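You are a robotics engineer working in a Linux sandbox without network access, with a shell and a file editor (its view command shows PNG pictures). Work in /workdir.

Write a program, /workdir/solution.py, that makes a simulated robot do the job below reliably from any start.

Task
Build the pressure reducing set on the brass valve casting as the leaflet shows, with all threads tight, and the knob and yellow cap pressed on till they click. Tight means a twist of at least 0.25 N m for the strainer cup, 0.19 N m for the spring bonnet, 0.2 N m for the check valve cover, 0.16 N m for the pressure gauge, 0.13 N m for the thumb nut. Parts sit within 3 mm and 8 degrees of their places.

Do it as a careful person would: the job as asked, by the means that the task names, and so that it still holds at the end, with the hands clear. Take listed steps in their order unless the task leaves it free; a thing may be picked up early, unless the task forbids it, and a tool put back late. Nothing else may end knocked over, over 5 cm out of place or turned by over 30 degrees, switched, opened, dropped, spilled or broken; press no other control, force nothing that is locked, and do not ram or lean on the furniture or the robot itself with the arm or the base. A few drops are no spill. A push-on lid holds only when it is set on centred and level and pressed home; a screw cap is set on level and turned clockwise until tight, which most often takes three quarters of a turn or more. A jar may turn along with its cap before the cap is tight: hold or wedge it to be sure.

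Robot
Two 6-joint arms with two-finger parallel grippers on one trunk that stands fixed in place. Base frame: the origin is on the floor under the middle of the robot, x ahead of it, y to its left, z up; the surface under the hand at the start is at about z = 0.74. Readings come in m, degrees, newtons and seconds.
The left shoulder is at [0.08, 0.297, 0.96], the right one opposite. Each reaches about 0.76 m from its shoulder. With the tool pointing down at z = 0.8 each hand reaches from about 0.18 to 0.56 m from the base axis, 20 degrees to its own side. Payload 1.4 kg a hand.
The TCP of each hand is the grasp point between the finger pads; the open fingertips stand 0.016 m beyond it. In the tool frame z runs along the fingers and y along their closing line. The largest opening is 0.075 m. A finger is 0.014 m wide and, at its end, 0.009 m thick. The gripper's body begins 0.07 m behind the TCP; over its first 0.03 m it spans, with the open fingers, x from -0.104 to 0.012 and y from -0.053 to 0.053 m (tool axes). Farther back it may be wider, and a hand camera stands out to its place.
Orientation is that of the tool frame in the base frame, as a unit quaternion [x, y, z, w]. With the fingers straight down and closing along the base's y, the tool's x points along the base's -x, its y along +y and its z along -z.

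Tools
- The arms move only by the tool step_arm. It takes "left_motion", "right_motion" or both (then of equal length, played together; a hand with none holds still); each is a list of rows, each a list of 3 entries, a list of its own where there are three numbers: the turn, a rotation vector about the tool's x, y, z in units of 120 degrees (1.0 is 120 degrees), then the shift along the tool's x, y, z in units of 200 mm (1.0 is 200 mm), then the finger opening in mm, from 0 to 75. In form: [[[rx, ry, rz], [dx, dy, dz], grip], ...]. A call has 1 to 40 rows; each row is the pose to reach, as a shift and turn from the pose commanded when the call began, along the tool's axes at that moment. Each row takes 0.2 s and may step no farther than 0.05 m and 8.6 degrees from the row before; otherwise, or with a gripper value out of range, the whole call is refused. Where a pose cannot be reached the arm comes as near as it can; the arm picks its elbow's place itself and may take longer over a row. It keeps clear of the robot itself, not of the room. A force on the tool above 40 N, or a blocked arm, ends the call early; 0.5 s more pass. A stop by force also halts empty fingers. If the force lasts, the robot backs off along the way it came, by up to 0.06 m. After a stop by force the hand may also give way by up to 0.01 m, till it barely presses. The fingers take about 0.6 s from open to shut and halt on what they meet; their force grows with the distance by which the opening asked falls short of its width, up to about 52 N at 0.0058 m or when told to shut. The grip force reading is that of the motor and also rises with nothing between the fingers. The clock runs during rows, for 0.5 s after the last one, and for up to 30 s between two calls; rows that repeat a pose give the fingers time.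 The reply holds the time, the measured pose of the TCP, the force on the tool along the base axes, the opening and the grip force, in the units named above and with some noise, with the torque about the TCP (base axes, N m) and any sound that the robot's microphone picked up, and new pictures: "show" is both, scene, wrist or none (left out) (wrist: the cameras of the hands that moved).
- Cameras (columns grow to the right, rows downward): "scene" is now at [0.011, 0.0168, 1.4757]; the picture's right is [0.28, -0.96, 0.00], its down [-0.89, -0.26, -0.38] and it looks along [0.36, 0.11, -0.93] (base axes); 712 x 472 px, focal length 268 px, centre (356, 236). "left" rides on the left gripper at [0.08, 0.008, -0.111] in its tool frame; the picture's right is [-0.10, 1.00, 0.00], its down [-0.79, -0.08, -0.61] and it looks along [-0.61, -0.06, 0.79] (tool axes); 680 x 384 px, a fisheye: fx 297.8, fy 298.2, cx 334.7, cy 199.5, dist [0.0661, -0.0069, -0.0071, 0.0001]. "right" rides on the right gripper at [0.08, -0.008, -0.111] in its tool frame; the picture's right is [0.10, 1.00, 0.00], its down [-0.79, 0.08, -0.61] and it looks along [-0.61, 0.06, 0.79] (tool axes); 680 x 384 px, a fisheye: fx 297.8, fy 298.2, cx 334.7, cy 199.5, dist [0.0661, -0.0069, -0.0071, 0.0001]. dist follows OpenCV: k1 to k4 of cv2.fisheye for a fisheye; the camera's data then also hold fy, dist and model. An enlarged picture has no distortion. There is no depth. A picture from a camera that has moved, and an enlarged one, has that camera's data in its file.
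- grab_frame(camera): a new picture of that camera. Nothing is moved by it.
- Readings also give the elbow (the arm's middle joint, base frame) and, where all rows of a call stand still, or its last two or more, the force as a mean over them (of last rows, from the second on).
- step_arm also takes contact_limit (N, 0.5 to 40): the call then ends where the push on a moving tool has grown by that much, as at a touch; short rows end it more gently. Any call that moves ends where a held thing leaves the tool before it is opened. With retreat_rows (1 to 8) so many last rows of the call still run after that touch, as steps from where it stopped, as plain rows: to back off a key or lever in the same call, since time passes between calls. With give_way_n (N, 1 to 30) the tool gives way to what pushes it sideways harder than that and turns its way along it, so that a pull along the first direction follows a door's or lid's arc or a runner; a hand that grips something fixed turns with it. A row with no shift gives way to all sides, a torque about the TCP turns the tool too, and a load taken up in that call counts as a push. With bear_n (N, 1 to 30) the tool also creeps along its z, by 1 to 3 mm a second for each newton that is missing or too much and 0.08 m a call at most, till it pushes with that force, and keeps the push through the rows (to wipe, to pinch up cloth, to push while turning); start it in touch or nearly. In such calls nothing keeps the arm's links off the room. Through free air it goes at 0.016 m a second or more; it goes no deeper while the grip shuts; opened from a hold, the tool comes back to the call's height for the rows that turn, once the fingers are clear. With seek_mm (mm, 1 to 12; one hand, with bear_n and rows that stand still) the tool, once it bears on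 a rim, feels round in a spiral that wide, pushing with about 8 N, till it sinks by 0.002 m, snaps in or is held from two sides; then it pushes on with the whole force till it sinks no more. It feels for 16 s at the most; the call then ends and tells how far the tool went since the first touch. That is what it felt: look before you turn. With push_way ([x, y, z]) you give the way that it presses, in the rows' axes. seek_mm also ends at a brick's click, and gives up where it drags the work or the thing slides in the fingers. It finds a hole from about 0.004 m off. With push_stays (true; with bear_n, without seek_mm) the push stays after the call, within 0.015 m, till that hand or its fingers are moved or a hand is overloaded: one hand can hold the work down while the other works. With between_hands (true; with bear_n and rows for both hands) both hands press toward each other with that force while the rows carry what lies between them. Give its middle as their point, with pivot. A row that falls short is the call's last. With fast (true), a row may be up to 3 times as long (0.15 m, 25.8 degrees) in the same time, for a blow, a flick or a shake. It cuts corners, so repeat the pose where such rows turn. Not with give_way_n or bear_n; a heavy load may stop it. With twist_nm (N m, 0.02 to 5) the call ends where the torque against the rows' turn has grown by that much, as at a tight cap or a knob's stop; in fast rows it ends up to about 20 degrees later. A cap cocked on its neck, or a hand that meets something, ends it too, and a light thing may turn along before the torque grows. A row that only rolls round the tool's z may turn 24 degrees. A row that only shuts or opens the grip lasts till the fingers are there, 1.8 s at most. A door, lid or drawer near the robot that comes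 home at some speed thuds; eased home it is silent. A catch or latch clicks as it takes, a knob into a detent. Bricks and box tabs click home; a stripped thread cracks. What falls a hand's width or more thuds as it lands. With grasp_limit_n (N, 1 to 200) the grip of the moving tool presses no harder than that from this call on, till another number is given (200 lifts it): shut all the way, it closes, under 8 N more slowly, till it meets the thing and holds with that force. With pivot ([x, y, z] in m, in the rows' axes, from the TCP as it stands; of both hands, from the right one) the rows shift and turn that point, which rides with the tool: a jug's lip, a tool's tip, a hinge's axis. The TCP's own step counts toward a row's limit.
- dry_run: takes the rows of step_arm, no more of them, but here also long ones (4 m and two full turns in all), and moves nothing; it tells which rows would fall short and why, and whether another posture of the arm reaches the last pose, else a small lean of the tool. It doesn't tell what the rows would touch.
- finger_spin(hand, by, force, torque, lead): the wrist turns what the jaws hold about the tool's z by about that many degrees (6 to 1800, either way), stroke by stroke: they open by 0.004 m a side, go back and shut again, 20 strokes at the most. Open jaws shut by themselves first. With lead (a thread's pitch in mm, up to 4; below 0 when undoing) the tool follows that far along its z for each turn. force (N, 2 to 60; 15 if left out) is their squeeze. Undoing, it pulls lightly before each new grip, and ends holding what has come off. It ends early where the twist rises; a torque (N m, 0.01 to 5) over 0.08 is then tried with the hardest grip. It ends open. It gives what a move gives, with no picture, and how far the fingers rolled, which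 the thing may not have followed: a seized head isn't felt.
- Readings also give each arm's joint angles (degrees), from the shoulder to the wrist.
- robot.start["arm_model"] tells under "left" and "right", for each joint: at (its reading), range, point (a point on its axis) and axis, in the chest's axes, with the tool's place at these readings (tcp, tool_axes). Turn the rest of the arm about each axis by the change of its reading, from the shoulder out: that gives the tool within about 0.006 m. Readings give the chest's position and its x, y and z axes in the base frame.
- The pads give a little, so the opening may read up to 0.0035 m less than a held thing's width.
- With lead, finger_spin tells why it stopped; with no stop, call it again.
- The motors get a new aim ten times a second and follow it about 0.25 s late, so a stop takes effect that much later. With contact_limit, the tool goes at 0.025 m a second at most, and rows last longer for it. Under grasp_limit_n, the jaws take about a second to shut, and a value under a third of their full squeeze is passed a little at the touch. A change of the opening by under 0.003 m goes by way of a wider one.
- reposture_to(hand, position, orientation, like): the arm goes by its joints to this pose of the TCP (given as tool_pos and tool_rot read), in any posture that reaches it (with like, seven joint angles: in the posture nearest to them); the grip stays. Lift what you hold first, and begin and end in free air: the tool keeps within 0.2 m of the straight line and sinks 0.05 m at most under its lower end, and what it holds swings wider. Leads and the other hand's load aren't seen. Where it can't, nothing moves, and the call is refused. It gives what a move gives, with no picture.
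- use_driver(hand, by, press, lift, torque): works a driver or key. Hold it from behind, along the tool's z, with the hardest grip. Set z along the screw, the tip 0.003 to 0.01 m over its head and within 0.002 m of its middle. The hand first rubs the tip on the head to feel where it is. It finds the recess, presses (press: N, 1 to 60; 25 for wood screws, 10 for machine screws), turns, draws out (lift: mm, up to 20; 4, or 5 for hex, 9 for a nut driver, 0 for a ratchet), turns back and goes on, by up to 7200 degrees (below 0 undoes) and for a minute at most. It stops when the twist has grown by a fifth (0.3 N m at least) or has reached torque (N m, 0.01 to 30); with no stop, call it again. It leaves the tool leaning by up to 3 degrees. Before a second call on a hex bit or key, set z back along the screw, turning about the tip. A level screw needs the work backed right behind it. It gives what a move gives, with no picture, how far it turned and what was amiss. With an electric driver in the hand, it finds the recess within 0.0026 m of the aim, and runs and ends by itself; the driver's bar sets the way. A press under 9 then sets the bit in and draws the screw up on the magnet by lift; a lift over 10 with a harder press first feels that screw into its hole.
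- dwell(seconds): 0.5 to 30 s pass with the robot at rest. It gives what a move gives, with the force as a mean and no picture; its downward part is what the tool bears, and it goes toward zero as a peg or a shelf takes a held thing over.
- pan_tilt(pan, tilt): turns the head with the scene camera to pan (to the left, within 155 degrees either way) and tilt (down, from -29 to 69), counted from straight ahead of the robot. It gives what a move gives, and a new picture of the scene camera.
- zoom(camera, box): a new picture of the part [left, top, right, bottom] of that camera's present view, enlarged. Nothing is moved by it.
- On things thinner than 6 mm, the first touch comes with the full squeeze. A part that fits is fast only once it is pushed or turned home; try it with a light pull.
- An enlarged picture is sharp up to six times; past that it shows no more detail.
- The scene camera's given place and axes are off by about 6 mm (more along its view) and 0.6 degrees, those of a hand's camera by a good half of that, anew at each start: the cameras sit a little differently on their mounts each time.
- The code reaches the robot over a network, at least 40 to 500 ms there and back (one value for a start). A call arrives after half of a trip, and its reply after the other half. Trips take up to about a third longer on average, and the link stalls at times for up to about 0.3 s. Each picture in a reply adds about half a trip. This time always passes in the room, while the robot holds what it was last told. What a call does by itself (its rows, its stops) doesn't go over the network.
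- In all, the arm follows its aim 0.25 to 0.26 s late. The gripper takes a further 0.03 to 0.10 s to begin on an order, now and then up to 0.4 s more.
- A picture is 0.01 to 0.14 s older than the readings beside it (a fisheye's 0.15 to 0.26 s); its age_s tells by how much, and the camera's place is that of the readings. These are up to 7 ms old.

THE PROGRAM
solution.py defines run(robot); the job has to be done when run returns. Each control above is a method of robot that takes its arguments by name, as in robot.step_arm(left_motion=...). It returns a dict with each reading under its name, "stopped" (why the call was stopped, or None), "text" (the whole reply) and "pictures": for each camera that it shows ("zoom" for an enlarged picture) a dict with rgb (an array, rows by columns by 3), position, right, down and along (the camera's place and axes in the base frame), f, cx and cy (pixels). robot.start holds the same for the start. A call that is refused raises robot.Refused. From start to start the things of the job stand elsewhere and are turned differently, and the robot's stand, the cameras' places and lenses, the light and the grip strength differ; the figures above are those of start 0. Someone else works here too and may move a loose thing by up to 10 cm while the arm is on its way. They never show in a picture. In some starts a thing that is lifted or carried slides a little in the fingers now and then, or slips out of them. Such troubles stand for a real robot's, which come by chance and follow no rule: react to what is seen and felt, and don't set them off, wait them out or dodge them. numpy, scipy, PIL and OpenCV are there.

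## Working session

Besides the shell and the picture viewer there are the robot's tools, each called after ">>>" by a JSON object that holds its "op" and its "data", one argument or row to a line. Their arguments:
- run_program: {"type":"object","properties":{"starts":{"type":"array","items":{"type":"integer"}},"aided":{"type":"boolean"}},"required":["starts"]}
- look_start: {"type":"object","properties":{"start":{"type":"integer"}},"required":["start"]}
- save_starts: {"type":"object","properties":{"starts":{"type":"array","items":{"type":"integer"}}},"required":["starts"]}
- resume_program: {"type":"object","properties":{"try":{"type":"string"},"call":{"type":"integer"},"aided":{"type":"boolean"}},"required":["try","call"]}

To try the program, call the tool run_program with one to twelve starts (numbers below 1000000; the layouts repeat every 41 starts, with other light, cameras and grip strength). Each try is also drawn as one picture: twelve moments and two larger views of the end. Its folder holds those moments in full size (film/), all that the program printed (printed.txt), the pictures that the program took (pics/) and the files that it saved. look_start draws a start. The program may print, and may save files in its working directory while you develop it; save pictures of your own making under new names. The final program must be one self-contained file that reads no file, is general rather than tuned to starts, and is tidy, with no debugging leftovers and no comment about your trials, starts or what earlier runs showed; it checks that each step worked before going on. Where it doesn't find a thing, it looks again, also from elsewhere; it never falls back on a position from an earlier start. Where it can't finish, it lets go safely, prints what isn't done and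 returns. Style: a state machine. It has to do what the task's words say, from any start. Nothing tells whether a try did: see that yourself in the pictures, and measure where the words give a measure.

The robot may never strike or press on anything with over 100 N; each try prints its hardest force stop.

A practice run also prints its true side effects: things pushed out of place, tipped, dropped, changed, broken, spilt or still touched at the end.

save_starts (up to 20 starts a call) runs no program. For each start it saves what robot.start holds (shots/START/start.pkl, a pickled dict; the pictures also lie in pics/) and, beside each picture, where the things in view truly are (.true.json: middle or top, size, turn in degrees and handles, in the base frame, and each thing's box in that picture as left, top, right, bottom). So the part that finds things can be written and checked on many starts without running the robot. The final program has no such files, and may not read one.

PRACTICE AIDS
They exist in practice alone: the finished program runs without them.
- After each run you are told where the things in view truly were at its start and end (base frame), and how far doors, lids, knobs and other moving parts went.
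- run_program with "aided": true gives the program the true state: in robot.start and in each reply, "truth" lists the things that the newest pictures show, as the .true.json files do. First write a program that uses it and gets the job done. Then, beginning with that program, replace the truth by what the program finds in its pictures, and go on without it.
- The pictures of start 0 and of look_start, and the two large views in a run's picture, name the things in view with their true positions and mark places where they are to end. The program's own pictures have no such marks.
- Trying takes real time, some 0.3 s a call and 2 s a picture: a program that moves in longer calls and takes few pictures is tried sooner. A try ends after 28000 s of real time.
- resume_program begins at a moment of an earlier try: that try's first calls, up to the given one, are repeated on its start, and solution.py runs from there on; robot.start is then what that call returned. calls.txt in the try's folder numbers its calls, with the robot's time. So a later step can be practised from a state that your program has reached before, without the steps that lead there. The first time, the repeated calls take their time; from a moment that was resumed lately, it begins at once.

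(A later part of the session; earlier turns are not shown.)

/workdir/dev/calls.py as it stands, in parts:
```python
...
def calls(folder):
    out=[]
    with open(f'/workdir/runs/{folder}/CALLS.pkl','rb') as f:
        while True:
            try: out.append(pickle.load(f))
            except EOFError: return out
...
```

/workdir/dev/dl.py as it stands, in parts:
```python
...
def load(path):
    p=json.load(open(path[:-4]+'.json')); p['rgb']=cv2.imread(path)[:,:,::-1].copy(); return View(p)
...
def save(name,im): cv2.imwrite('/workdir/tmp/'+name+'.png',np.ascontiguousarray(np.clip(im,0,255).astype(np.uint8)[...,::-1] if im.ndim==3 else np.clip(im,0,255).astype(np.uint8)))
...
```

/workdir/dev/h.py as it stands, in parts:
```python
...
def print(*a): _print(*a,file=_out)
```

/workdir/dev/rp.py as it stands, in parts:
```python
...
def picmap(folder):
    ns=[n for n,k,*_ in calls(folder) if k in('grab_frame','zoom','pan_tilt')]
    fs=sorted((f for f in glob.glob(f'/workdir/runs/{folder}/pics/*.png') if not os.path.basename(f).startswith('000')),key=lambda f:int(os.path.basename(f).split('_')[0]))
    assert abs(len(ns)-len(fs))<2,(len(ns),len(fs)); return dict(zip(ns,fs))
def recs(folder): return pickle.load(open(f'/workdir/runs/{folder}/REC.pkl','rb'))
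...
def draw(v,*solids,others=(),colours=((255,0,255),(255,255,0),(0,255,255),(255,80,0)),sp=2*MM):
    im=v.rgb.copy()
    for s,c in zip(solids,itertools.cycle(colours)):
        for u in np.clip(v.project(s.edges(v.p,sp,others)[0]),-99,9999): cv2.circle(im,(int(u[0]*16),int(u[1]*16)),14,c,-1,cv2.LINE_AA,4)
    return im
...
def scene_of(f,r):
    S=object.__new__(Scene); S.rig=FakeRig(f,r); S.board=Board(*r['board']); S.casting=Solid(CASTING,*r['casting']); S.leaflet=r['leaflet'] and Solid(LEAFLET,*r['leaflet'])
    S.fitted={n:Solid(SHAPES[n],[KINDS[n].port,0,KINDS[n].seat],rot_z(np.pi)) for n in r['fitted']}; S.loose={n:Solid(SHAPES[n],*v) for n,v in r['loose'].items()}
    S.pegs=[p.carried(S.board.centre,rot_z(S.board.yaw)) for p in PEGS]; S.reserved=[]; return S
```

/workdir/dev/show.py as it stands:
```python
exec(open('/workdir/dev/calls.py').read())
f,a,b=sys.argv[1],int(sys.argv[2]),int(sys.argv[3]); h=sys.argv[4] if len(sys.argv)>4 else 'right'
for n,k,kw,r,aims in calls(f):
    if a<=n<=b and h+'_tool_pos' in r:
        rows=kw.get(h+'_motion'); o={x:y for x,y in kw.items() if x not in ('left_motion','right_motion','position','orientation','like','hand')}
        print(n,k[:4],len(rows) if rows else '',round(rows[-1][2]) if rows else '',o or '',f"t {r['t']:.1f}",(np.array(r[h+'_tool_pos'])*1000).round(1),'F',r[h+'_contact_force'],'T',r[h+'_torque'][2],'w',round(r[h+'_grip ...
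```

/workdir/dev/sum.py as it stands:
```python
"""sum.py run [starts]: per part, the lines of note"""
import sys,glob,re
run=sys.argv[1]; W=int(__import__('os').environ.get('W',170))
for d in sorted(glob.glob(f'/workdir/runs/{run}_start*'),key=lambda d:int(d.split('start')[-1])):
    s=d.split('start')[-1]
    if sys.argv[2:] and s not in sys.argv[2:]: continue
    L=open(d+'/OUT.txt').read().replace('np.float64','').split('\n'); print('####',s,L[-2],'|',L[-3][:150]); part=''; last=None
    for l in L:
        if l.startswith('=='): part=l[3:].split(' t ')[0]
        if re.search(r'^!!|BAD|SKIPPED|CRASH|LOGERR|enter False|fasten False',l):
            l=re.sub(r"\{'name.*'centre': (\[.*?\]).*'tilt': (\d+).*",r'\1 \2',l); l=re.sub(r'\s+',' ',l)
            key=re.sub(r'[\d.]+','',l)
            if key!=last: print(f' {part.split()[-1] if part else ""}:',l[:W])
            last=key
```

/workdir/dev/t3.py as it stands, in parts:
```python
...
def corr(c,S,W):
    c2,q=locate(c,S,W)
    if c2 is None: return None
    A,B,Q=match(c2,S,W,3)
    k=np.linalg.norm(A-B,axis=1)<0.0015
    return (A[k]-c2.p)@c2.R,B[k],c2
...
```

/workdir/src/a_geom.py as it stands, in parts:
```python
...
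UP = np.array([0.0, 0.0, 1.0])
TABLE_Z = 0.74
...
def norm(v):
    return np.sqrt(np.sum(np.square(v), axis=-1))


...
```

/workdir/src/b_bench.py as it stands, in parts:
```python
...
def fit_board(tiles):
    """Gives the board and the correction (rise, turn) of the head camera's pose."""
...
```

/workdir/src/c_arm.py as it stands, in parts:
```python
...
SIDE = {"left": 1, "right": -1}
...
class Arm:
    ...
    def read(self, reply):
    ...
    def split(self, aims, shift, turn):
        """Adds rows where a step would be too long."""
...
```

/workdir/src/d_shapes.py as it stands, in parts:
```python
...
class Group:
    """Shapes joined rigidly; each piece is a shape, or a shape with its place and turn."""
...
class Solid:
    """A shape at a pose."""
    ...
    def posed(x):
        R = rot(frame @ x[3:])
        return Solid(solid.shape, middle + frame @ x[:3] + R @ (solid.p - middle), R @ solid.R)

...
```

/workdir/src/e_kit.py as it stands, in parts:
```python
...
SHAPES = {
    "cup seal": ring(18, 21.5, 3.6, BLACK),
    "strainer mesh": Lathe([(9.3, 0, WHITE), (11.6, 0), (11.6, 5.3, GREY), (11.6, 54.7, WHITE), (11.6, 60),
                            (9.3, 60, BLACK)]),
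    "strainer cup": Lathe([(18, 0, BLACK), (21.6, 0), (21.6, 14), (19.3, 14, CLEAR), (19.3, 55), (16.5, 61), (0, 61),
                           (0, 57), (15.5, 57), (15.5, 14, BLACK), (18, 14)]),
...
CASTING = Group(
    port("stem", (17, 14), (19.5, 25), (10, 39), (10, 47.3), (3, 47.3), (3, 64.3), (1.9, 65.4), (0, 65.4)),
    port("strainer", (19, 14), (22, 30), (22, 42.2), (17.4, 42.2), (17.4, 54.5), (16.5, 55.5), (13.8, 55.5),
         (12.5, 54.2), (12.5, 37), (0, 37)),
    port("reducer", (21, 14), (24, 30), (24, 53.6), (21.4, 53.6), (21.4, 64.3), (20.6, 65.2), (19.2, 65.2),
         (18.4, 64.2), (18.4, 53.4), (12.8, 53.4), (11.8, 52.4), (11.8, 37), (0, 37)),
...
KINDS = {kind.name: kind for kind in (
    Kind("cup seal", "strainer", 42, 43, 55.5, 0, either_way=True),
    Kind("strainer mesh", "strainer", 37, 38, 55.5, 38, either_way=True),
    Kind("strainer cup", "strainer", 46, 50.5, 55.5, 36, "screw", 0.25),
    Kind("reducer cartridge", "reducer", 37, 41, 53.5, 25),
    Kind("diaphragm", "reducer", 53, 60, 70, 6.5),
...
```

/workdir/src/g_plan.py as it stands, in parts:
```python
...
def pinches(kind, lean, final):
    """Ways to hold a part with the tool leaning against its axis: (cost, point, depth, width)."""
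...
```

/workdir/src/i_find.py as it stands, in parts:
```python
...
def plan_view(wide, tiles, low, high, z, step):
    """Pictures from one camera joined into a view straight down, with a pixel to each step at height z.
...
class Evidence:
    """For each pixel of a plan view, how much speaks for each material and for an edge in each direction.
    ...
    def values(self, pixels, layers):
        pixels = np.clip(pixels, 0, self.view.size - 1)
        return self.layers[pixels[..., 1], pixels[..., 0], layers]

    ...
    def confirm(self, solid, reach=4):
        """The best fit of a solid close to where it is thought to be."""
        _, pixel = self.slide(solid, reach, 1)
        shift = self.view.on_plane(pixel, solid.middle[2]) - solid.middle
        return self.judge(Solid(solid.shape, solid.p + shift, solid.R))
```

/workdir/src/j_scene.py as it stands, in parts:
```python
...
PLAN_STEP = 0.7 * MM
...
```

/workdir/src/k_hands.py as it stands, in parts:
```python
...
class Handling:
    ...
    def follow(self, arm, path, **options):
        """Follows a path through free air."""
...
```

```bash
cd /workdir; cat dev/calls.py; python3 dev/sum.py 026 | cut -c1-200 | grep -v "casting was not found" | head -120
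```

```text
exec(open('/workdir/dev/dl.py').read())
def calls(folder):
    out=[]
    with open(f'/workdir/runs/{folder}/CALLS.pkl','rb') as f:
        while True:
            try: out.append(pickle.load(f))
            except EOFError: return out
def q_of(r,h): return inverse(h,np.array(r[h+'_tool_pos']),from_quaternion(r[h+'_tool_rot']))
def steps(folder,h):
    """(n, kind, q0, aim0, aim1, q1, reply, kw) for moves with known aims"""
    C=calls(folder); q=None; out=[]
    for i,(n,k,kw,r,aims) in enumerate(C):
        if h+'_tool_pos' not in r: continue
        q1=q_of(r,h); mine=kw.get('hand')==h or h+'_motion' in kw
        if mine and q is not None and aims and i+1<len(C) and C[i+1][4][h] is not None: out.append((n,k,q,aims[h],C[i+1][4][h],q1,r,kw))
        q=q1
    return out
#### 0 END t 1980 cpu 220 | The set is built.
 plate: !! fetch the fingers did not close on the spring plate as they should t 799 n 543 [0.466, 0.022, 0.749] 0
 bonnet: !! fetch the fingers did not close on the spring bonnet as they should t 891 n 609 [0.345, 0.036, 0.762] 99
 valve:  enter False L[ 0.2 -0.5 62.9] S[-1.4 0.4 58. ] E[-1.3 0.7 56.9] start 40 n 919
 gauge: !! fetch the left arm was stopped: stopped in row 8 (left hand): the held thing left the tool; the commanded pose is now the measured one t 1780 n 1182 [0.559, 0.293, 0.7
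 gauge: !! recover the pressure gauge slipped out of the fingers t 1784 n 1184 [0.559, 0.293, 0.761] 90
 gauge: SKIPPED pressure gauge
 gauge: SKIPPED stop lever
 gauge: SKIPPED thumb nut
#### 1 END t 2462 cpu 292 | The set is built.
 cup: !! fetch the strainer cup is not where it was seen t 235 n 183 [0.541, 0.098, 0.785] 0
 spring: !! fit the coil spring slipped out of the fingers t 696 n 547 [0.202, -0.008, 0.414] 28
 spring: !! find the coil spring was not found t 863 n 691 [0.161, 0.016, 0.066] 180
 spring: SKIPPED coil spring
 plate: !! fetch the fingers did not close on the spring plate as they should t 1226 n 1004 [0.362, 0.012, 0.763] 0
 plate:  SEEN dz -0.2 tilt 0 sh 0.19 TRUE [-1.21 -1.99] dz -24 tilt 0 BAD t 1282 n 1057
#### 2 END t 1712 cpu 251 | The set is built.
 cup:  fasten False 124 [ 1. 1.1 50.1] F -0
 cup: !! fit the right arm cannot reach there t 291 n 236 [0.342, -0.262, 0.82] 0
 cup: !! fetch no way was found to take the strainer cup t 313 n 260 [0.342, -0.262, 0.82] 0
 cup: SKIPPED strainer cup
 spring:  enter False L[-1. 0.5 71.6] S[ 0.8 -0.2 67.4] E[ 0.4 -2. 66.8] start 58 n 485
 plate: !! fetch the spring plate is not where it was seen t 650 n 517 [0.194, 0.18, 0.749] 0
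 plate: SKIPPED spring plate
 nut:  fasten False 99 [ 4.4 1.2 59.7] F 6
 nut: !! fit the right arm cannot reach there t 1658 n 1203 None
 nut: SKIPPED thumb nut
#### 3 END t 1489 cpu 252 | The set is built.
 diaphragm: !! fetch the fingers did not close on the diaphragm as they should t 553 n 421 [0.314, 0.3, 0.771] 0
 plate: !! fetch the fingers did not close on the spring plate as they should t 881 n 690 [0.437, 0.122, 0.763] 0
 valve: !! fetch the check valve is not where it was seen t 1244 n 971 [0.181, 0.297, 0.75] 90
 valve: SKIPPED check valve
 valve: SKIPPED check valve cover
 valve: SKIPPED test point cap
 valve: SKIPPED pressure gauge
#### 8 END t 2111 cpu 228 | The set is built.
 knob: !! fetch the setting knob was handled often, to no avail t 1152 n 960 [0.347, -0.192, 0.757] 90
 knob: !! fetch the setting knob was handled often, to no avail t 1196 n 1014 [0.347, -0.192, 0.757] 90
 knob: SKIPPED setting knob
 nut:  enter False L[-0.2 0.2 68. ] S[ 2.7 0.8 65.8] E[ 3.2 -1.6 64.5] start 62 n 1515
#### 11 END t 1415 cpu 191 | The set is built.
 cover: !! fetch the check valve cover is not where it was seen t 1122 n 785 [0.192, 0.27, 0.753] 0
 cover: SKIPPED check valve cover
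 cover: SKIPPED test point cap
 cover: SKIPPED pressure gauge
 cover: SKIPPED stop lever
#### 13 END t 2532 cpu 312 | The set is built.
 cartridge: !! fetch the reducer cartridge was handled often, to no avail t 831 n 700 [0.295, -0.172, 0.751] 90
 cartridge: SKIPPED reducer cartridge
 diaphragm: !! fetch the fingers did not close on the diaphragm as they should t 917 n 784 [0.414, 0.251, 0.771] 0
 diaphragm:  SEEN dz 9.1 tilt 1 sh 0.59 TRUE [ 0.07 -1.85] dz -1 tilt 21 BAD t 1012 n 867
 ring: !! fetch it found no way there; nothing moved t 1032 n 884 [0.309, 0.219, 0.754] 32
 spring:  enter False L[-0.4 0.1 69.9] S[-1.2 0.6 67.3] E[-2.2 2.6 66.8] start 58 n 1026
 spring:  enter False L[-0.3 -0.4 69.9] S[ 1.6 -0.4 66.9] E[ 0.9 1.1 66.1] start 58 n 1041
#### 15 END t 1862 cpu 243 | The set is built.
 cartridge: !! fetch the fingers did not get down to the reducer cartridge t 536 n 371 [0.33, 0.081, 0.757] 0
 plate: !! fetch the fingers did not close on the spring plate as they should t 840 n 616 [0.333, 0.171, 0.749] 0
 gauge:  fasten False [-0.1 0.1 43.8] F 2
 gauge: !! fit the right arm cannot reach there t 1662 n 1182 [0.511, -0.166, 0.804] 0
 gauge: SKIPPED pressure gauge
 gauge: SKIPPED stop lever
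 gauge: SKIPPED thumb nut
#### 16 END t 1467 cpu 229 | The set is built.
 plate: !! fetch the fingers did not close on the spring plate as they should t 666 n 526 [0.375, 0.123, 0.763] 0
 gauge: !! fetch the fingers did not close on the pressure gauge as they should t 1302 n 999 [0.303, -0.114, 0.761] 180
 gauge: SKIPPED pressure gauge
 gauge: SKIPPED stop lever
 gauge: SKIPPED thumb nut
#### 19 END t 1496 cpu 207 | The set is built.
 spring:  enter False L[ 0.1 -0.2 71.6] S[ 0. 0.1 68.4] E[-1.6 1.3 66.7] start 58 n 514
 spring:  enter False L[-0.6 -0.4 71.5] S[ 1. 0.2 67.6] E[ 0.3 1.4 65.9] start 58 n 529
 gauge: !! fit the pressure gauge slipped out of the fingers t 1328 n 999 [0.491, -0.14, 0.761] 0
 gauge: SKIPPED pressure gauge
 gauge: SKIPPED stop lever
 gauge: SKIPPED thumb nut
```

```bash
cd /workdir; cat dev/dl.py | head -60; cat build.py; ls runs/026_start0/pics | head -20; ls runs/026_start0/pics | wc -l; du -sh runs; df -h /workdir | tail -1
```

```text
"""dev loader: executes the src modules into one namespace"""
import glob, json, pickle, os, sys, time
os.environ.setdefault('OMP_NUM_THREADS','1'); os.environ.setdefault('OPENBLAS_NUM_THREADS','1')
for _f in sorted(glob.glob('/workdir/src/[a-z]_*.py')):
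    exec(compile(open(_f).read(),_f,'exec'))
np.set_printoptions(precision=2,suppress=True,linewidth=200)
def load(path):
    p=json.load(open(path[:-4]+'.json')); p['rgb']=cv2.imread(path)[:,:,::-1].copy(); return View(p)
def survey_dir(s):
    return '/workdir/runs/005_start1' if s==1 else (f'/workdir/runs/006_start{s}' if 2<=s<=9 else f'/workdir/runs/007_start{s}')
def tiles(s): return [load(f) for f in sorted(glob.glob(survey_dir(s)+'/pics/*zoom.png'))[:12]]
def truth(s): return {o['name']:o for o in json.load(open(f'/workdir/shots/{s}/pics/000_scene.true.json'))['things']}
def save(name,im): cv2.imwrite('/workdir/tmp/'+name+'.png',np.ascontiguousarray(np.clip(im,0,255).astype(np.uint8)[...,::-1] if im.ndim==3 else np.clip(im,0,255).astype(np.uint8)))
def crop(view,centre,half,size=300,pts=None,label=None):
    c=view.project(np.array(centre)); k=size/(2*half*view.scale(np.array(centre)))
    M=np.array([[k,0,size/2-k*c[0]],[0,k,size/2-k*c[1]]]); im=cv2.warpAffine(view.rgb,M,(size,size),flags=cv2.INTER_CUBIC)
    if pts is not None:
        for u in np.clip((view.project(pts)-c)*k+size/2,-99,9999): cv2.circle(im,(int(u[0]*16),int(u[1]*16)),10,(255,0,255),-1,cv2.LINE_AA,4)
    if label: cv2.putText(im,label,(2,12),0,0.4,(255,255,0),1)
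    return im
def sheet(ims,cols):
    ims=list(ims)+[ims[0]*0]*(-len(ims)%cols); return np.vstack([np.hstack(ims[i:i+cols]) for i in range(0,len(ims),cols)])
def best_tile(T,X): return max(T,key=lambda v:np.min(np.minimum(v.project(np.array(X)),v.size-v.project(np.array(X)))))
def plot(series,w=330,h=250,title=''):
    im=np.full((h,w,3),255,np.uint8); A=np.concatenate([np.c_[x,y] for x,y in series]); lo,hi=A.min(0),A.max(0); hi=hi+1e-9
    f=lambda x,y:np.c_[30+(np.asarray(x)-lo[0])/(hi[0]-lo[0])*(w-40),h-20-(np.asarray(y)-lo[1])/(hi[1]-lo[1])*(h-40)].astype(np.int32)
    cv2.polylines(im,[f([lo[0],hi[0]],[0,0]),f([0,0],[lo[1],hi[1]])],False,(200,200,200))
    for k,(x,y) in enumerate(series):
        c=[(200,0,0),(0,0,220),(0,150,0),(200,0,200),(0,150,150),(0,0,0)][k%6]; cv2.polylines(im,[f(x,y)],False,c,1,cv2.LINE_AA)
        for u in f(x,y): cv2.circle(im,tuple(map(int,u)),2,c,-1)
    for t,u in ((f'{hi[1]:.2f} {title}',(2,12)),(f'{lo[1]:.2f}',(2,h-22)),(f'{lo[0]:.2f}',(25,h-5)),(f'{hi[0]:.2f}',(w-45,h-5))): cv2.putText(im,t,u,0,0.4,(0,0,0),1)
    return im
def use(n): exec(compile(open(f'/workdir/dev/{n}.py').read().split("\nif __name__")[0],n,'exec'),globals())
"""build.py [dev files...]: src/* (+ dev additions) -> solution.py"""
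import glob,sys
parts=sorted(glob.glob('/workdir/src/[a-z]_*.py'))+sys.argv[1:]
open('/workdir/solution.py','w').write(''.join(open(f).read() for f in parts))
compile(open('/workdir/solution.py').read(),'solution.py','exec')
000_left.json
000_left.png
000_right.json
000_right.png
000_scene.json
000_scene.png
006_scene.json
006_scene.png
007_zoom.json
007_zoom.png
008_zoom.json
008_zoom.png
009_zoom.json
009_zoom.png
010_zoom.json
010_zoom.png
011_zoom.json
011_zoom.png
012_zoom.json
012_zoom.png
686
3.5G	runs
/dev/vda        252G  6.1G   76G   8% /
```

```bash
cd /workdir; cat >> dev/rp.py <<'EOF'
def head_sets(folder):
    """[(n, wide, tiles)] for each head survey of a run, with the corrected head pose"""
    pm=picmap(folder); ns=sorted(pm); out=[]; corr=None
    for i,n in enumerate(ns):
        if pm[n].endswith('scene.png') and i+12<len(ns):
            V=[load(pm[m]) for m in ns[i:i+13]]
            if corr is None: corr=fit_board(V[1:])
            V=[v.posed(v.p+UP*corr[1],corr[2]@v.R) for v in V]; yield ns[i+12],V[0],V[1:]
EOF
cat > tmp/a.py <<'EOF'
exec(open('/workdir/dev/rp.py').read())
f='026_start0'; R=recs(f)
for n,wide,T in head_sets(f):
    if n<1100: continue
    r=[r for r in R if r['n']<n][-1]; S=scene_of(f,r)
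    m=S.board.centre[1]; ev=Evidence(plan_view(wide,T,np.array([0.19,m-0.65,0]),np.array([0.80,m+0.34,0]),TABLE_Z,PLAN_STEP),S.board)
    A=Solid(Group(*[(p.shape,p.p,p.R) for p in CASTING.pieces+list(S.fitted.values())]),S.casting.p,S.casting.R)
    for so in (S.casting,A):
        t=time.time(); s=ev.confirm(so); print(n,s.colour,s.outline,s.quality,s.shown,(s.solid.p-so.p)*1000,time.time()-t); s=ev.follow(so,24); print(n,s.colour,s.outline,s.quality,s.shown,(s.solid.p-so.p)*1000,time.time()-t)
    v=ev.view; v.rgb=np.clip(v.rgb*60,0,255).astype(np.uint8); save('m',draw(v,A)); break
EOF
rm -f tmp/m.png; python3 tmp/a.py
```

```text
1200 0.4887737598926678 0.029580860534124627 0.04108112290483689 1.0000001 [-1.34  0.    0.  ] 0.7930426597595215
1200 0.4901156429805936 0.03095326409495549 0.04302861661970717 1.0000001 [-1.27 -0.03 -0.14] 0.9119319915771484
1200 1.1828973022695686 0.30913043478260877 0.5255217391304349 1.0 [-0.64  0.    0.  ] 1.1298913955688477
1200 1.182734138048055 0.3104710144927536 0.5278007246376811 1.0 [-0.56 -0.03 -0.14] 1.2415971755981445
```

View /workdir/tmp/m.png

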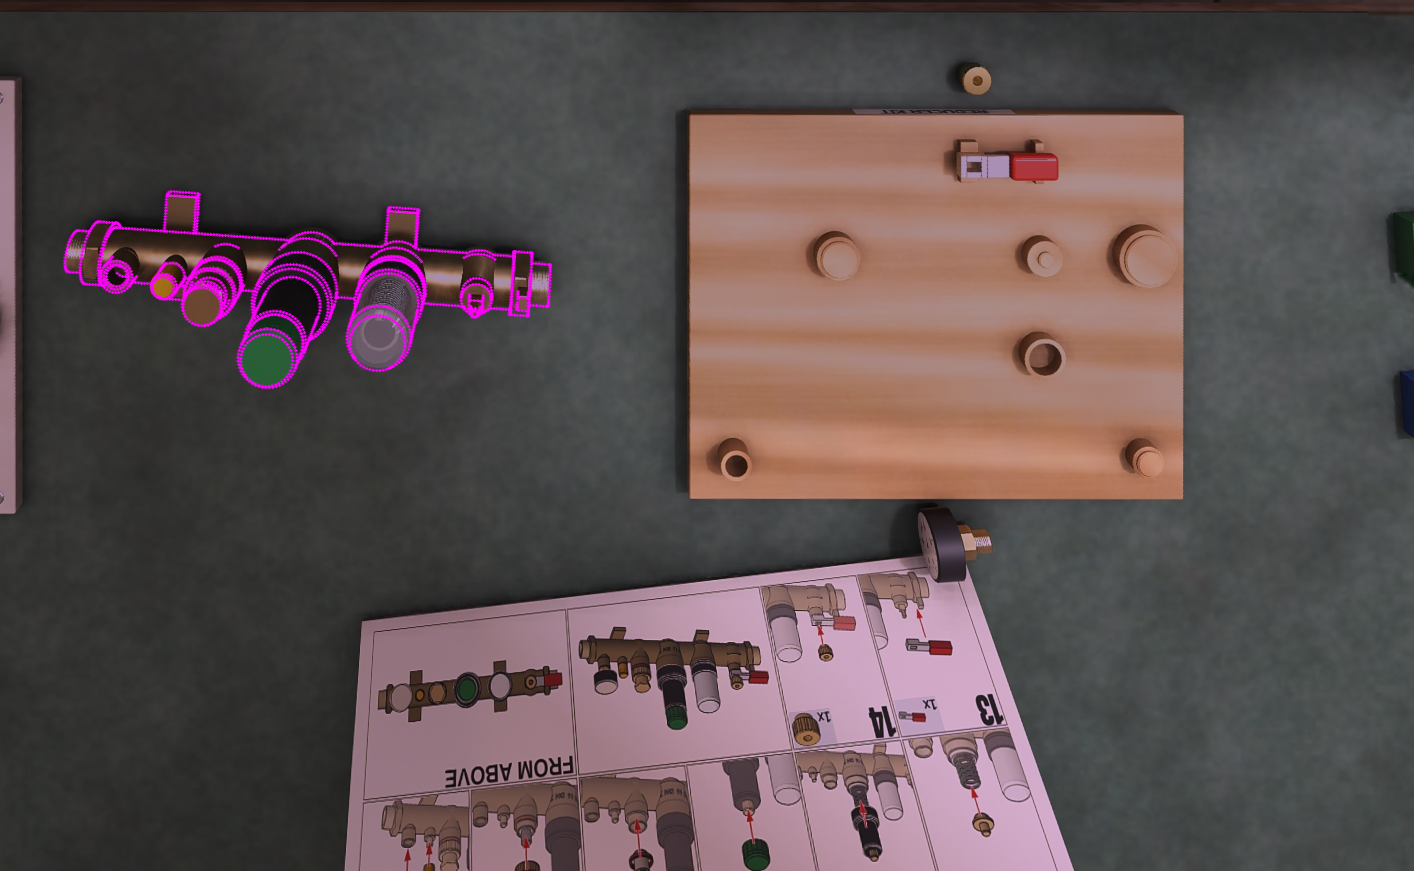

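```bash
cd /workdir; cat > tmp/a.py <<'EOF'
exec(open('/workdir/dev/rp.py').read())
for s,n0,name in ((0,543,'spring plate'),(1,1004,'spring plate'),(3,690,'spring plate'),(15,616,'spring plate'),(16,526,'spring plate'),(3,421,'diaphragm'),(13,784,'diaphragm'),(0,609,'spring bonnet'),(16,999,'pressure gauge'),(15,371,'reducer cartridge')):
    f=f'026_start{s}'; C=calls(f); r=[r for r in recs(f) if r['n']<=n0 and r['tag']=='look'][-1]; h=r['hand']
    part=Solid(SHAPES[name],*r['loose'][name]); p,R,w=r['arms'][h]
    print('---',s,name,h,'part',part.p*1000,'axis',part.axis,'tool',(p-part.p)*1000,'z',R[:,2],'y',R[:,1],r['truth'][name]['centre'],r['truth'][name]['foot_top_z'])
    z0=None
    for n,k,kw,rep,aims in C:
        if r['n']-1<=n<=n0 and h+'_tool_pos' in rep:
            if z0 is None: z0=np.array(rep[h+'_tool_pos'])
            print('   ',n,k[:4],(np.array(rep[h+'_tool_pos'])-z0+p-part.p)*1000,rep[h+'_contact_force'],round(rep[h+'_grip_width']*1000,1),rep[h+'_grasp_force'],rep['stopped'])
for k in ('spring plate','diaphragm'):
    print(k,[(round(c,2),p*1000,d*1000,round(w*1000,1)) for c,p,d,w in pinches(KINDS[k],0.0,False)+pinches(KINDS[k],0.0,True)])
EOF
python3 tmp/a.py | cut -c1-220
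```

```text
--- 0 spring plate right part [462.55  17.9  739.96] axis [0. 0. 1.] tool [ 1.81  1.01 58.62] z [ 0.  0. -1.] y [-0.49 -0.87 -0.01] [0.467, 0.023, 0.749] [0.74, 0.759]
    536 dwel [ 1.81  1.01 58.62] [0.4, 0.6, 1.1] 41.1 0.0 None
    538 repo [-1.19 -0.79 40.52] [1.1, -0.1, 1.9] 41.1 0.1 None
    539 step [ 0.31  1.31 34.02] [3.6, 2.6, 0.7] 41.1 0.0 None
    540 repo [ 1.01 -0.69 29.72] [3.4, 5.0, 0.1] 41.1 0.0 None
    541 repo [ 0.31 -0.39 26.82] [-0.2, -1.1, 2.4] 41.1 0.1 None
    542 step [-0.99 -0.79 23.12] [-0.5, -1.4, 1.4] 25.8 52.0 None
    543 step [-1.19 -0.59 23.22] [-1.3, -1.6, 1.2] 41.0 0.0 None
--- 1 spring plate right part [372.66  17.15 753.07] axis [-0.  0.  1.] tool [ 0.41  3.06 57.84] z [ 0.    0.01 -1.  ] y [-0.01  1.    0.01] [0.363, 0.013, 0.763] [0.754, 0.773]
    997 dwel [ 0.41  3.06 57.84] [-3.6, -2.5, -0.8] 41.1 0.1 None
    999 repo [-1.29  1.26 41.24] [0.7, 1.1, 1.0] 41.1 0.1 None
    1000 step [-0.19 -0.34 33.24] [-2.8, -1.5, 2.1] 41.1 0.1 None
    1001 repo [-0.49 -0.44 29.24] [-3.2, -2.5, 2.4] 41.1 0.0 None
    1002 repo [ 0.31 -0.14 25.94] [-3.9, -2.4, 1.8] 41.1 0.1 None
    1003 step [-0.29 -0.44 23.74] [-0.1, 0.6, 1.9] 26.0 58.5 None
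    1004 step [-0.39 -0.44 22.44] [1.8, 2.5, 0.3] 40.7 0.0 None
--- 3 spring plate left part [436.76 127.95 753.01] axis [0. 0. 1.] tool [ 2.21 -0.18 59.35] z [ 0.01 -0.   -1.  ] y [1.   0.   0.01] [0.437, 0.122, 0.763] [0.754, 0.773]
    683 dwel [ 2.21 -0.18 59.35] [-0.7, 2.1, 1.3] 40.8 0.0 None
    685 repo [-0.49  0.02 41.15] [-2.3, 0.7, 1.9] 40.8 0.0 None
    686 step [-1.69  0.42 30.25] [3.6, -1.9, 0.3] 40.8 0.1 None
    687 repo [-0.39 -0.38 27.85] [-3.8, 2.3, 1.2] 40.8 0.0 None
    688 repo [ 0.11  0.62 25.15] [-2.3, 0.3, 1.8] 40.8 0.1 None
    689 step [-0.89  0.22 22.95] [-1.4, 2.3, 1.0] 26.7 21.4 None
    690 step [-0.99  0.22 22.95] [-1.5, 1.3, 0.6] 41.3 0.2 None
--- 15 spring plate left part [337.36 163.86 739.97] axis [0. 0. 1.] tool [ 1.95  2.23 56.13] z [ 0. -0. -1.] y [-0.  1. -0.] [0.333, 0.17, 0.749] [0.74, 0.759]
    609 dwel [ 1.95  2.23 56.13] [0.8, 0.2, 2.1] 40.7 0.0 None
    611 repo [-0.95  0.33 40.33] [1.0, 1.3, 1.4] 40.7 0.0 None
    612 step [-0.95  0.23 30.63] [0.1, 0.3, 1.4] 40.7 0.0 None
    613 repo [-0.85  0.53 27.43] [0.5, 0.1, 1.4] 40.7 0.1 None
    614 repo [-1.65  0.53 24.63] [0.5, -1.1, 1.5] 40.7 0.1 None
    615 step [-2.75  0.53 23.33] [-1.3, 0.5, 0.5] 26.7 20.8 None
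    616 step [-2.65  0.63 23.33] [-1.3, 1.5, 1.1] 41.4 0.1 None
--- 16 spring plate right part [373.71 128.86 752.99] axis [-0.  0.  1.] tool [ 1.8  -0.49 53.7 ] z [-0.   -0.01 -1.  ] y [-0.12 -0.99  0.01] [0.375, 0.124, 0.763] [0.754, 0.773]
    519 dwel [ 1.8  -0.49 53.7 ] [1.2, 2.6, 1.5] 40.7 0.1 None
    521 repo [-0.   -1.19 39.9 ] [0.9, 2.9, 1.1] 40.7 0.1 None
    522 step [-1.2  -1.59 31.8 ] [1.2, -1.5, 1.5] 40.7 0.0 None
    523 repo [-0.3   0.21 27.9 ] [1.8, 1.6, 0.4] 40.7 0.1 None
    524 repo [-0.4  -0.39 23.9 ] [3.7, 6.0, -0.8] 40.7 0.0 None
    525 step [-0.3  -0.69 23.  ] [4.1, 5.9, 0.5] 26.1 52.0 None
    526 step [-1.5  -2.09 23.2 ] [-1.9, -3.6, 0.6] 41.1 0.1 None
--- 3 diaphragm left part [312.12 305.24 764.16] axis [-0.  0.  1.] tool [-0.25  2.22 50.44] z [-0.  0. -1.] y [-0.02  1.    0.  ] [0.314, 0.3, 0.771] [0.764, 0.778]
    412 dwel [-0.25  2.22 50.44] [1.3, 1.2, 1.3] 49.8 0.1 None
    414 repo [-1.35 -0.28 34.44] [-0.1, 0.1, 2.6] 49.8 0.1 None
    415 step [-1.15 -0.48 23.84] [0.1, 1.6, 2.3] 49.8 0.0 None
    416 repo [-1.55 -0.28 21.04] [-0.3, -0.1, 1.4] 49.8 0.1 None
    417 repo [-1.05  0.82 20.24] [1.7, -1.1, -1.9] 49.8 0.1 None
    418 repo [ 0.95  1.62 23.24] [2.6, -0.3, -1.6] 49.8 0.1 None
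    419 repo [-0.85  1.62 19.94] [-3.0, 0.0, 1.7] 49.8 0.1 None
    420 step [-0.95  1.72 19.94] [-1.0, -0.3, 0.8] 34.2 20.4 None
    421 step [-0.95  1.82 19.94] [-1.1, -0.4, 0.4] 49.7 0.1 None
--- 13 diaphragm left part [413.55 258.53 764.  ] axis [-0.  0.  1.] tool [ 7.24 -3.29 52.74] z [ 0. -0. -1.] y [-0.01  1.   -0.  ] [0.414, 0.25, 0.771] [0.764, 0.778]
    776 dwel [ 7.24 -3.29 52.74] [-2.2, 1.4, -0.2] 49.3 0.1 None
    778 repo [-0.46 -0.29 36.34] [1.8, 0.5, 1.3] 49.3 0.0 None
    779 step [-2.26  1.21 24.74] [-1.8, 0.1, 2.9] 49.3 0.1 None
    780 repo [-1.46  2.31 20.44] [-2.9, 0.7, 2.0] 49.3 0.1 None
    781 repo [-0.26  1.81 20.84] [1.5, -0.9, -0.5] 49.3 0.1 None
    782 repo [-0.86  0.61 19.44] [1.7, 0.3, -0.2] 49.3 0.1 None
    783 step [-1.96  0.11 17.44] [-2.0, 1.3, 0.4] 34.2 25.9 None
    784 step [-1.76  0.11 17.54] [-0.1, -0.2, -0.5] 50.1 0.1 None
--- 0 spring bonnet right part [349.34  62.81 766.95] axis [-0.3  -0.94 -0.15] tool [ -6.8  -23.24  65.36] z [ 0.07  0.14 -0.99] y [-0.95  0.3  -0.02] [0.343, 0.034, 0.762] [0.731, 0.792]
    602 dwel [ -6.8  -23.24  65.36] [-1.1, 0.7, 1.0] 67.0 0.0 None
    604 repo [ -8.6  -21.94  46.26] [-2.3, -4.0, 2.0] 67.0 0.1 None
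    605 step [ -8.1  -21.64   8.56] [-1.0, -1.4, 1.5] 67.0 0.1 None
    606 repo [ -8.6  -20.84   6.46] [0.1, 0.0, 1.7] 67.0 0.0 None
    607 repo [ -8.6  -20.64   4.06] [0.0, -0.9, 2.1] 67.0 0.1 None
    608 step [ -9.3  -21.64   0.26] [-2.9, -4.0, 0.9] 44.5 24.7 None
    609 step [ -9.2  -21.54   0.46] [-0.4, -1.5, 0.8] 66.4 0.1 None
--- 16 pressure gauge right part [ 306.08 -106.78  782.1 ] axis [ 0.  0. -1.] tool [ 0.47 -2.04 39.21] z [-0.   -0.01 -1.  ] y [-0.97  0.25  0.  ] [0.305, -0.112, 0.761] [0.74, 0.782]
    992 dwel [ 0.47 -2.04 39.21] [0.4, -0.5, 2.3] 55.1 0.1 None
    994 repo [-0.53 -0.74 21.21] [0.3, -0.6, 2.4] 55.1 0.0 None
    995 step [-1.63 -0.94  8.51] [0.8, -1.1, 1.9] 55.1 0.1 None
    996 repo [-1.23  0.36  5.61] [0.3, 0.2, 2.1] 55.1 0.1 None
    997 repo [-0.73 -0.24  3.31] [0.5, 0.2, 1.2] 55.1 0.0 None
    998 step [-1.33 -1.44  2.01] [-1.3, -0.7, 0.4] 16.1 24.2 None
    999 step [-1.33 -1.44  2.01] [-1.0, -1.2, 0.6] 55.2 0.0 None
--- 15 reducer cartridge right part [333.29  74.88 739.94] axis [-0.  0.  1.] tool [ 9.39  3.34 71.22] z [-0.   -0.01 -1.  ] y [ 0.12  0.99 -0.01] [0.33, 0.081, 0.757] [0.74, 0.773]
    366 dwel [ 9.39  3.34 71.22] [-3.7, -5.6, -0.1] 35.9 0.1 None
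    368 repo [-0.71 -1.46 50.82] [6.7, 7.4, -0.7] 35.9 0.0 None
    369 step [-0.31  0.34 48.22] [5.2, 3.7, 0.5] 35.9 0.0 None
    370 repo [-0.51 -0.06 45.22] [1.7, 2.1, -0.3] 35.9 0.1 None
    371 repo [ 1.19  1.54 45.92] [-6.9, -7.5, 0.9] 35.9 0.0 None
spring plate [(np.float64(0.73), array([ 0.,  0., 14.]), np.float64(5.0), np.float64(12.0)), (np.float64(0.93), array([ 0.,  0., 18.]), np.float64(9.000000000000002), np.float64(12.0)), (np.float64(1.24), array([ 0.,  0.
diaphragm [(np.float64(0.54), array([0., 0., 8.]), np.float64(5.0), np.float64(20.0)), (np.float64(0.74), array([ 0.,  0., 12.]), np.float64(9.000000000000002), np.float64(20.0)), (np.float64(1.11), array([0., 0., 6.]), 
```

```bash
cd /workdir; cat > tmp/a.py <<'EOF'
exec(open('/workdir/dev/rp.py').read())
A=[];B=[];D=[]
for f in sorted(glob.glob('/workdir/runs/026_start*')):
    f=f.split('/')[-1]; C=calls(f)
    for i,(n,k,kw,rep,aims) in enumerate(C):
        for h in SIDE:
            P=lambda j:np.array(C[j][3][h+'_tool_pos'])*1000
            if k=='step_arm' and h+'_motion' in kw and 'grasp_limit_n' in kw and C[i-1][1]=='reposture_to' and C[i-2][1]=='reposture_to':
                A.append([*(P(i-1)-P(i-2)),*(P(i)-P(i-1)),C[i-1][3]['t']-C[i-2][3]['t'],C[i][3]['t']-C[i-1][3]['t']])
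            if k=='reposture_to' and kw['hand']==h and h+'_tool_pos' in C[i-1][3] and norm(np.array(kw['position'])*1000-P(i-1))<0.3 and i+1<len(C) and h+'_tool_pos' in C[i+1][3]:
                B.append([*(P(i)-P(i-1)),*(P(i+1)-P(i)),C[i+1][1]=='step_arm' and np.abs(np.array([r[0]+r[1] for r in C[i+1][2].get(h+'_motion',[[[1],[1]]])])).max()<1e-6, rep['t']-C[i-1][3]['t']])
            if k=='dwell' and h+'_tool_pos' in C[i-1][3] and (C[i-1][2].get('hand')==h or h+'_motion' in C[i-1][2]): D.append([*(P(i)-P(i-1)),C[i-1][1]=='reposture_to'])
A,B,D=np.array(A),np.array(B),np.array(D)
print(len(A),'creep dxyz | close dxyz | times');print(np.percentile(A,[2,10,25,50,75,90,98],axis=0))
B=B[B[:,6]>0]; print(len(B),'relax dxyz | stay dxyz');print(np.percentile(B,[2,10,25,50,75,90,98],axis=0))
print(len(D),'dwell');print(np.percentile(D[D[:,3]==0],[2,10,25,50,75,90,98],axis=0))
print(np.corrcoef(A[:,2],A[:,5]))
EOF
python3 tmp/a.py | cut -c1-220
```

```text
351 creep dxyz | close dxyz | times
[[-1.8  -1.9  -4.5  -1.7  -1.3  -3.    0.8   1.  ]
 [-1.   -1.2  -3.2  -1.   -0.7  -1.6   0.8   1.  ]
 [-0.3  -0.5  -1.9  -0.45 -0.3  -0.7   0.8   1.1 ]
 [ 0.2   0.1  -0.8  -0.1   0.   -0.1   0.9   1.6 ]
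 [ 0.9   0.5  -0.1   0.3   0.4   0.1   0.9   1.7 ]
 [ 1.7   1.2   0.5   0.8   0.6   0.2   1.    2.  ]
 [ 2.9   2.1   1.7   1.6   1.3   1.2   1.1   2.5 ]]
144 relax dxyz | stay dxyz
[[-0.5  -0.83 -0.41 -0.36 -0.73 -0.2   1.    0.8 ]
 [-0.3  -0.5   0.   -0.1  -0.37 -0.1   1.    0.8 ]
 [-0.2  -0.3   0.1   0.   -0.1  -0.1   1.    0.8 ]
 [ 0.    0.    0.3   0.    0.    0.    1.    0.9 ]
 [ 0.1   0.2   0.5   0.1   0.2   0.    1.    1.  ]
 [ 0.3   0.4   0.9   0.3   0.4   0.1   1.    1.  ]
 [ 1.41  1.13  1.9   0.9   0.6   0.5   1.    1.1 ]]
897 dwell
[[-0.8  -0.71 -1.2   0.  ]
 [-0.3  -0.3  -0.3   0.  ]
 [-0.1  -0.1  -0.1   0.  ]
 [ 0.    0.    0.    0.  ]
 [ 0.1   0.1   0.    0.  ]
 [ 0.2   0.2   0.1   0.  ]
 [ 0.7   0.6   0.6   0.  ]]
[[1.   0.26]
 [0.26 1.  ]]
```

```bash
cd /workdir; python3 dev/show.py 026_start1 536 549 | cut -c1-250; grep -n -A12 "== coil spring" runs/026_start1/OUT.txt | cut -c1-200; python3 dev/show.py 026_start0 1177 1184 left | cut -c1-250; python3 dev/show.py 026_start19 993 1001 | cut -c1-250; grep -A8 "== pressure" runs/026_start19/OUT.txt | cut -c1-200
```

```text
537 dwel   {'seconds': 0.5} t 684.2 [285.5  -4.5 818.6] F [-3.3, -3.0, 0.7] T 0.02 w 41.9 0.1 roll 4.4  
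539 repo    t 685.9 [288.7  -8.8 803. ] F [-0.5, -0.5, 2.0] T -0.06 w 41.9 0.1 roll 4.3  
540 step 2 42  t 687.0 [286.9 -11.8 784.4] F [-0.8, -0.3, 1.9] T -0.01 w 41.9 0.0 roll 4.3  
541 repo    t 687.8 [285.8 -12.2 779.6] F [-4.8, -5.2, 1.6] T -0.05 w 41.9 0.0 roll 4.0  
542 repo    t 688.6 [287.9 -10.4 780. ] F [-1.9, -1.8, -0.8] T 0.0 w 41.9 0.0 roll 3.9  
543 repo    t 689.5 [288.3  -9.2 781.2] F [-1.7, -1.7, -1.8] T 0.03 w 41.9 0.1 roll 4.3  
544 repo    t 690.3 [288.6  -8.7 781.1] F [1.4, 2.0, -0.7] T 0.03 w 41.9 0.0 roll 4.3  
545 step 1 0 {'grasp_limit_n': 200} t 691.9 [288.6  -8.3 781.3] F [1.7, 2.6, 0.4] T 0.01 w 25.5 57.8 roll 4.3  
546 step 3 0  t 693.1 [287.9  -9.8 809.4] F [0.4, -0.7, -2.4] T -0.03 w 25.5 58.2 roll 4.2  
547 step 7 0 {'fast': True} t 695.5 [ 442.2 -149.8  863.4] F [5.2, 4.5, 0.1] T 0.06 w 0.0 43.0 roll 1.9 stopped in row 7 (right hand): the held thing left the tool; the commanded pose is now the measured one 
548 repo    t 696.3 [ 441.3 -150.2  863.2] F [4.5, 1.2, 0.6] T 0.0 w 0.0 43.2 roll 1.9  thud
549 step 7 0  t 698.5 [ 441.8 -150.8  932.6] F [-0.2, 1.0, 0.2] T 0.0 w 0.0 42.8 roll 1.9  
81:== coil spring t 647
82-  look l coil spring mat 1 c0.96 s0.96 [0.77] moved [-0.91  0.33 -0.08] tilt 0 0 n 511
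83-  pick l coil spring F25 c 0.4 lean 0 at [0.35 0.33] w 26/26.5 ok True t 663
84-  put [ 0.3  -0.01  0.74] q 0
85-  look r coil spring mat 1 c0.90 s0.90 [0.76] moved [-0.33 -0.26 -0.02] tilt 0 0 n 538
86-  pick r coil spring F200 c 0.9 lean 0 at [ 0.3  -0.01] w 26/25.5 ok True t 693
87-    yaw 10 span -50 125 d 429
88-!! fit the coil spring slipped out of the fingers t 696 n 547 {'name': 'coil spring', 'centre': [0.202, -0.008, 0.414], 'size': [0.026, 0.026, 0.04], 'yaw': 75.0, 'tilt': 28, 'foot_top_z': [0.387, 
89-Setback in fit: the coil spring slipped out of the fingers
90-SURVEY t 710 missing ['coil spring'] casting [ 474.56 -194.67] 86 sh 0.46 tilted {} mem 332
91-  scan left [0.31 0.43] ['coil spring']
92-  scan left [0.31 0.27] ['coil spring']
93-  scan left [0.31 0.11] ['coil spring']
1177 repo    t 1771.3 [560.7 442.7 770.6] F [-0.6, 0.4, 0.8] T -0.04 w 56.8 0.0 roll 105.6  
1178 step 1 0 {'grasp_limit_n': 25} t 1773.2 [558.9 442.8 769.6] F [-8.8, -2.7, -0.3] T -0.01 w 39.5 24.6 roll 105.6  
1179 step 3 0  t 1774.6 [558.5 442.4 795.2] F [-0.3, -0.7, -2.6] T -0.01 w 39.5 25.2 roll 105.6  
1180 step   {'fast': True} t 1777.1 [558.8 442.4 795.4] F [-0.3, -0.3, -2.4] T 0.01 w 39.5 24.6 roll 105.6  
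1182 step 11 0 {'fast': True} t 1779.8 [447.1 147.  805.7] F [-3.6, 4.3, 0.5] T -0.01 w 8.3 0.1 roll 44.5 stopped in row 8 (left hand): the held thing left the tool; the commanded pose is now the measured one 
1183 repo    t 1780.9 [448.9 148.8 805.8] F [2.3, 0.0, -0.7] T -0.04 w 0.0 0.0 roll 44.5  
1184 step 12 0  t 1784.2 [449.2 149.6 927.2] F [-0.2, 0.2, -2.8] T -0.01 w 0.0 0.1 roll 44.4  
993 step 2 57  t 1320.1 [ 492.1 -136.   790.8] F [-4.8, -1.6, 0.7] T -0.01 w 56.8 0.0 roll 3.3  
994 repo    t 1321.0 [ 491.1 -137.3  784.9] F [3.0, 1.9, 1.4] T -0.04 w 56.8 0.1 roll 3.3  
995 repo    t 1321.8 [ 491.7 -136.5  788.3] F [-6.0, -2.4, 0.6] T -0.04 w 56.8 0.0 roll 3.1  
996 repo    t 1322.7 [ 493.4 -134.5  787.6] F [2.7, 0.8, 1.1] T 0.0 w 56.8 0.1 roll 3.1  
997 step 1 0 {'grasp_limit_n': 200} t 1324.2 [ 492.6 -134.7  785.3] F [0.5, 0.1, 1.7] T 0.04 w 39.3 54.9 roll 3.2  
998 step 3 0  t 1325.5 [ 491.  -136.3  810. ] F [-2.4, -0.8, -2.6] T -0.02 w 39.3 54.8 roll 3.1  
999 step 9 0 {'fast': True} t 1328.4 [ 543.3 -332.   860.8] F [0.0, 0.0, -0.2] T 0.0 w 0.0 37.9 roll -101.0 stopped in row 9 (right hand): the held thing left the tool; the commanded pose is now the measured one 
1000 repo    t 1329.2 [ 543.4 -332.   860.8] F [0.6, -0.7, 0.5] T 0.02 w 0.0 37.7 roll -101.1  
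1001 step 8 0  t 1331.5 [ 542.4 -332.4  934.2] F [-10.3, -0.7, -2.8] T 0.05 w 0.0 38.0 roll -101.1  
== pressure gauge t 1311
  look r pressure gauge mat 1 c1.01 s1.01 [0.92] moved [-0.27  0.43  0.3 ] tilt 0 0 n 991
  pick r pressure gauge F200 c 1.2 lean 0 at [ 0.49 -0.14] w 41/39.3 ok True t 1326
    yaw 100 span -75 15 d 482
!! fit the pressure gauge slipped out of the fingers t 1328 n 999 {'name': 'pressure gauge', 'centre': [0.491, -0.14, 0.761], 'size': [0.04, 0.04, 0.042], 'yaw': -171.0, 'tilt': 0, 'foot_top_z': [0.74
Setback in fit: the pressure gauge slipped out of the fingers
!! find the casting was not found t 1344 n 1019 {'name': 'pressure gauge', 'centre': [0.349, -0.14, 0.761], 'size': [0.04, 0.04, 0.042], 'yaw': 137.0, 'tilt': 90, 'foot_top_z': [0.738, 0.783]}
Setback in find: the casting was not found
!! find the casting was not found t 1359 n 1036 {'name': 'pressure gauge', 'centre': [0.349, -0.14, 0.761], 'size': [0.04, 0.04, 0.042], 'yaw': 137.0, 'tilt': 90, 'foot_top_z': [0.738, 0.783]}
```

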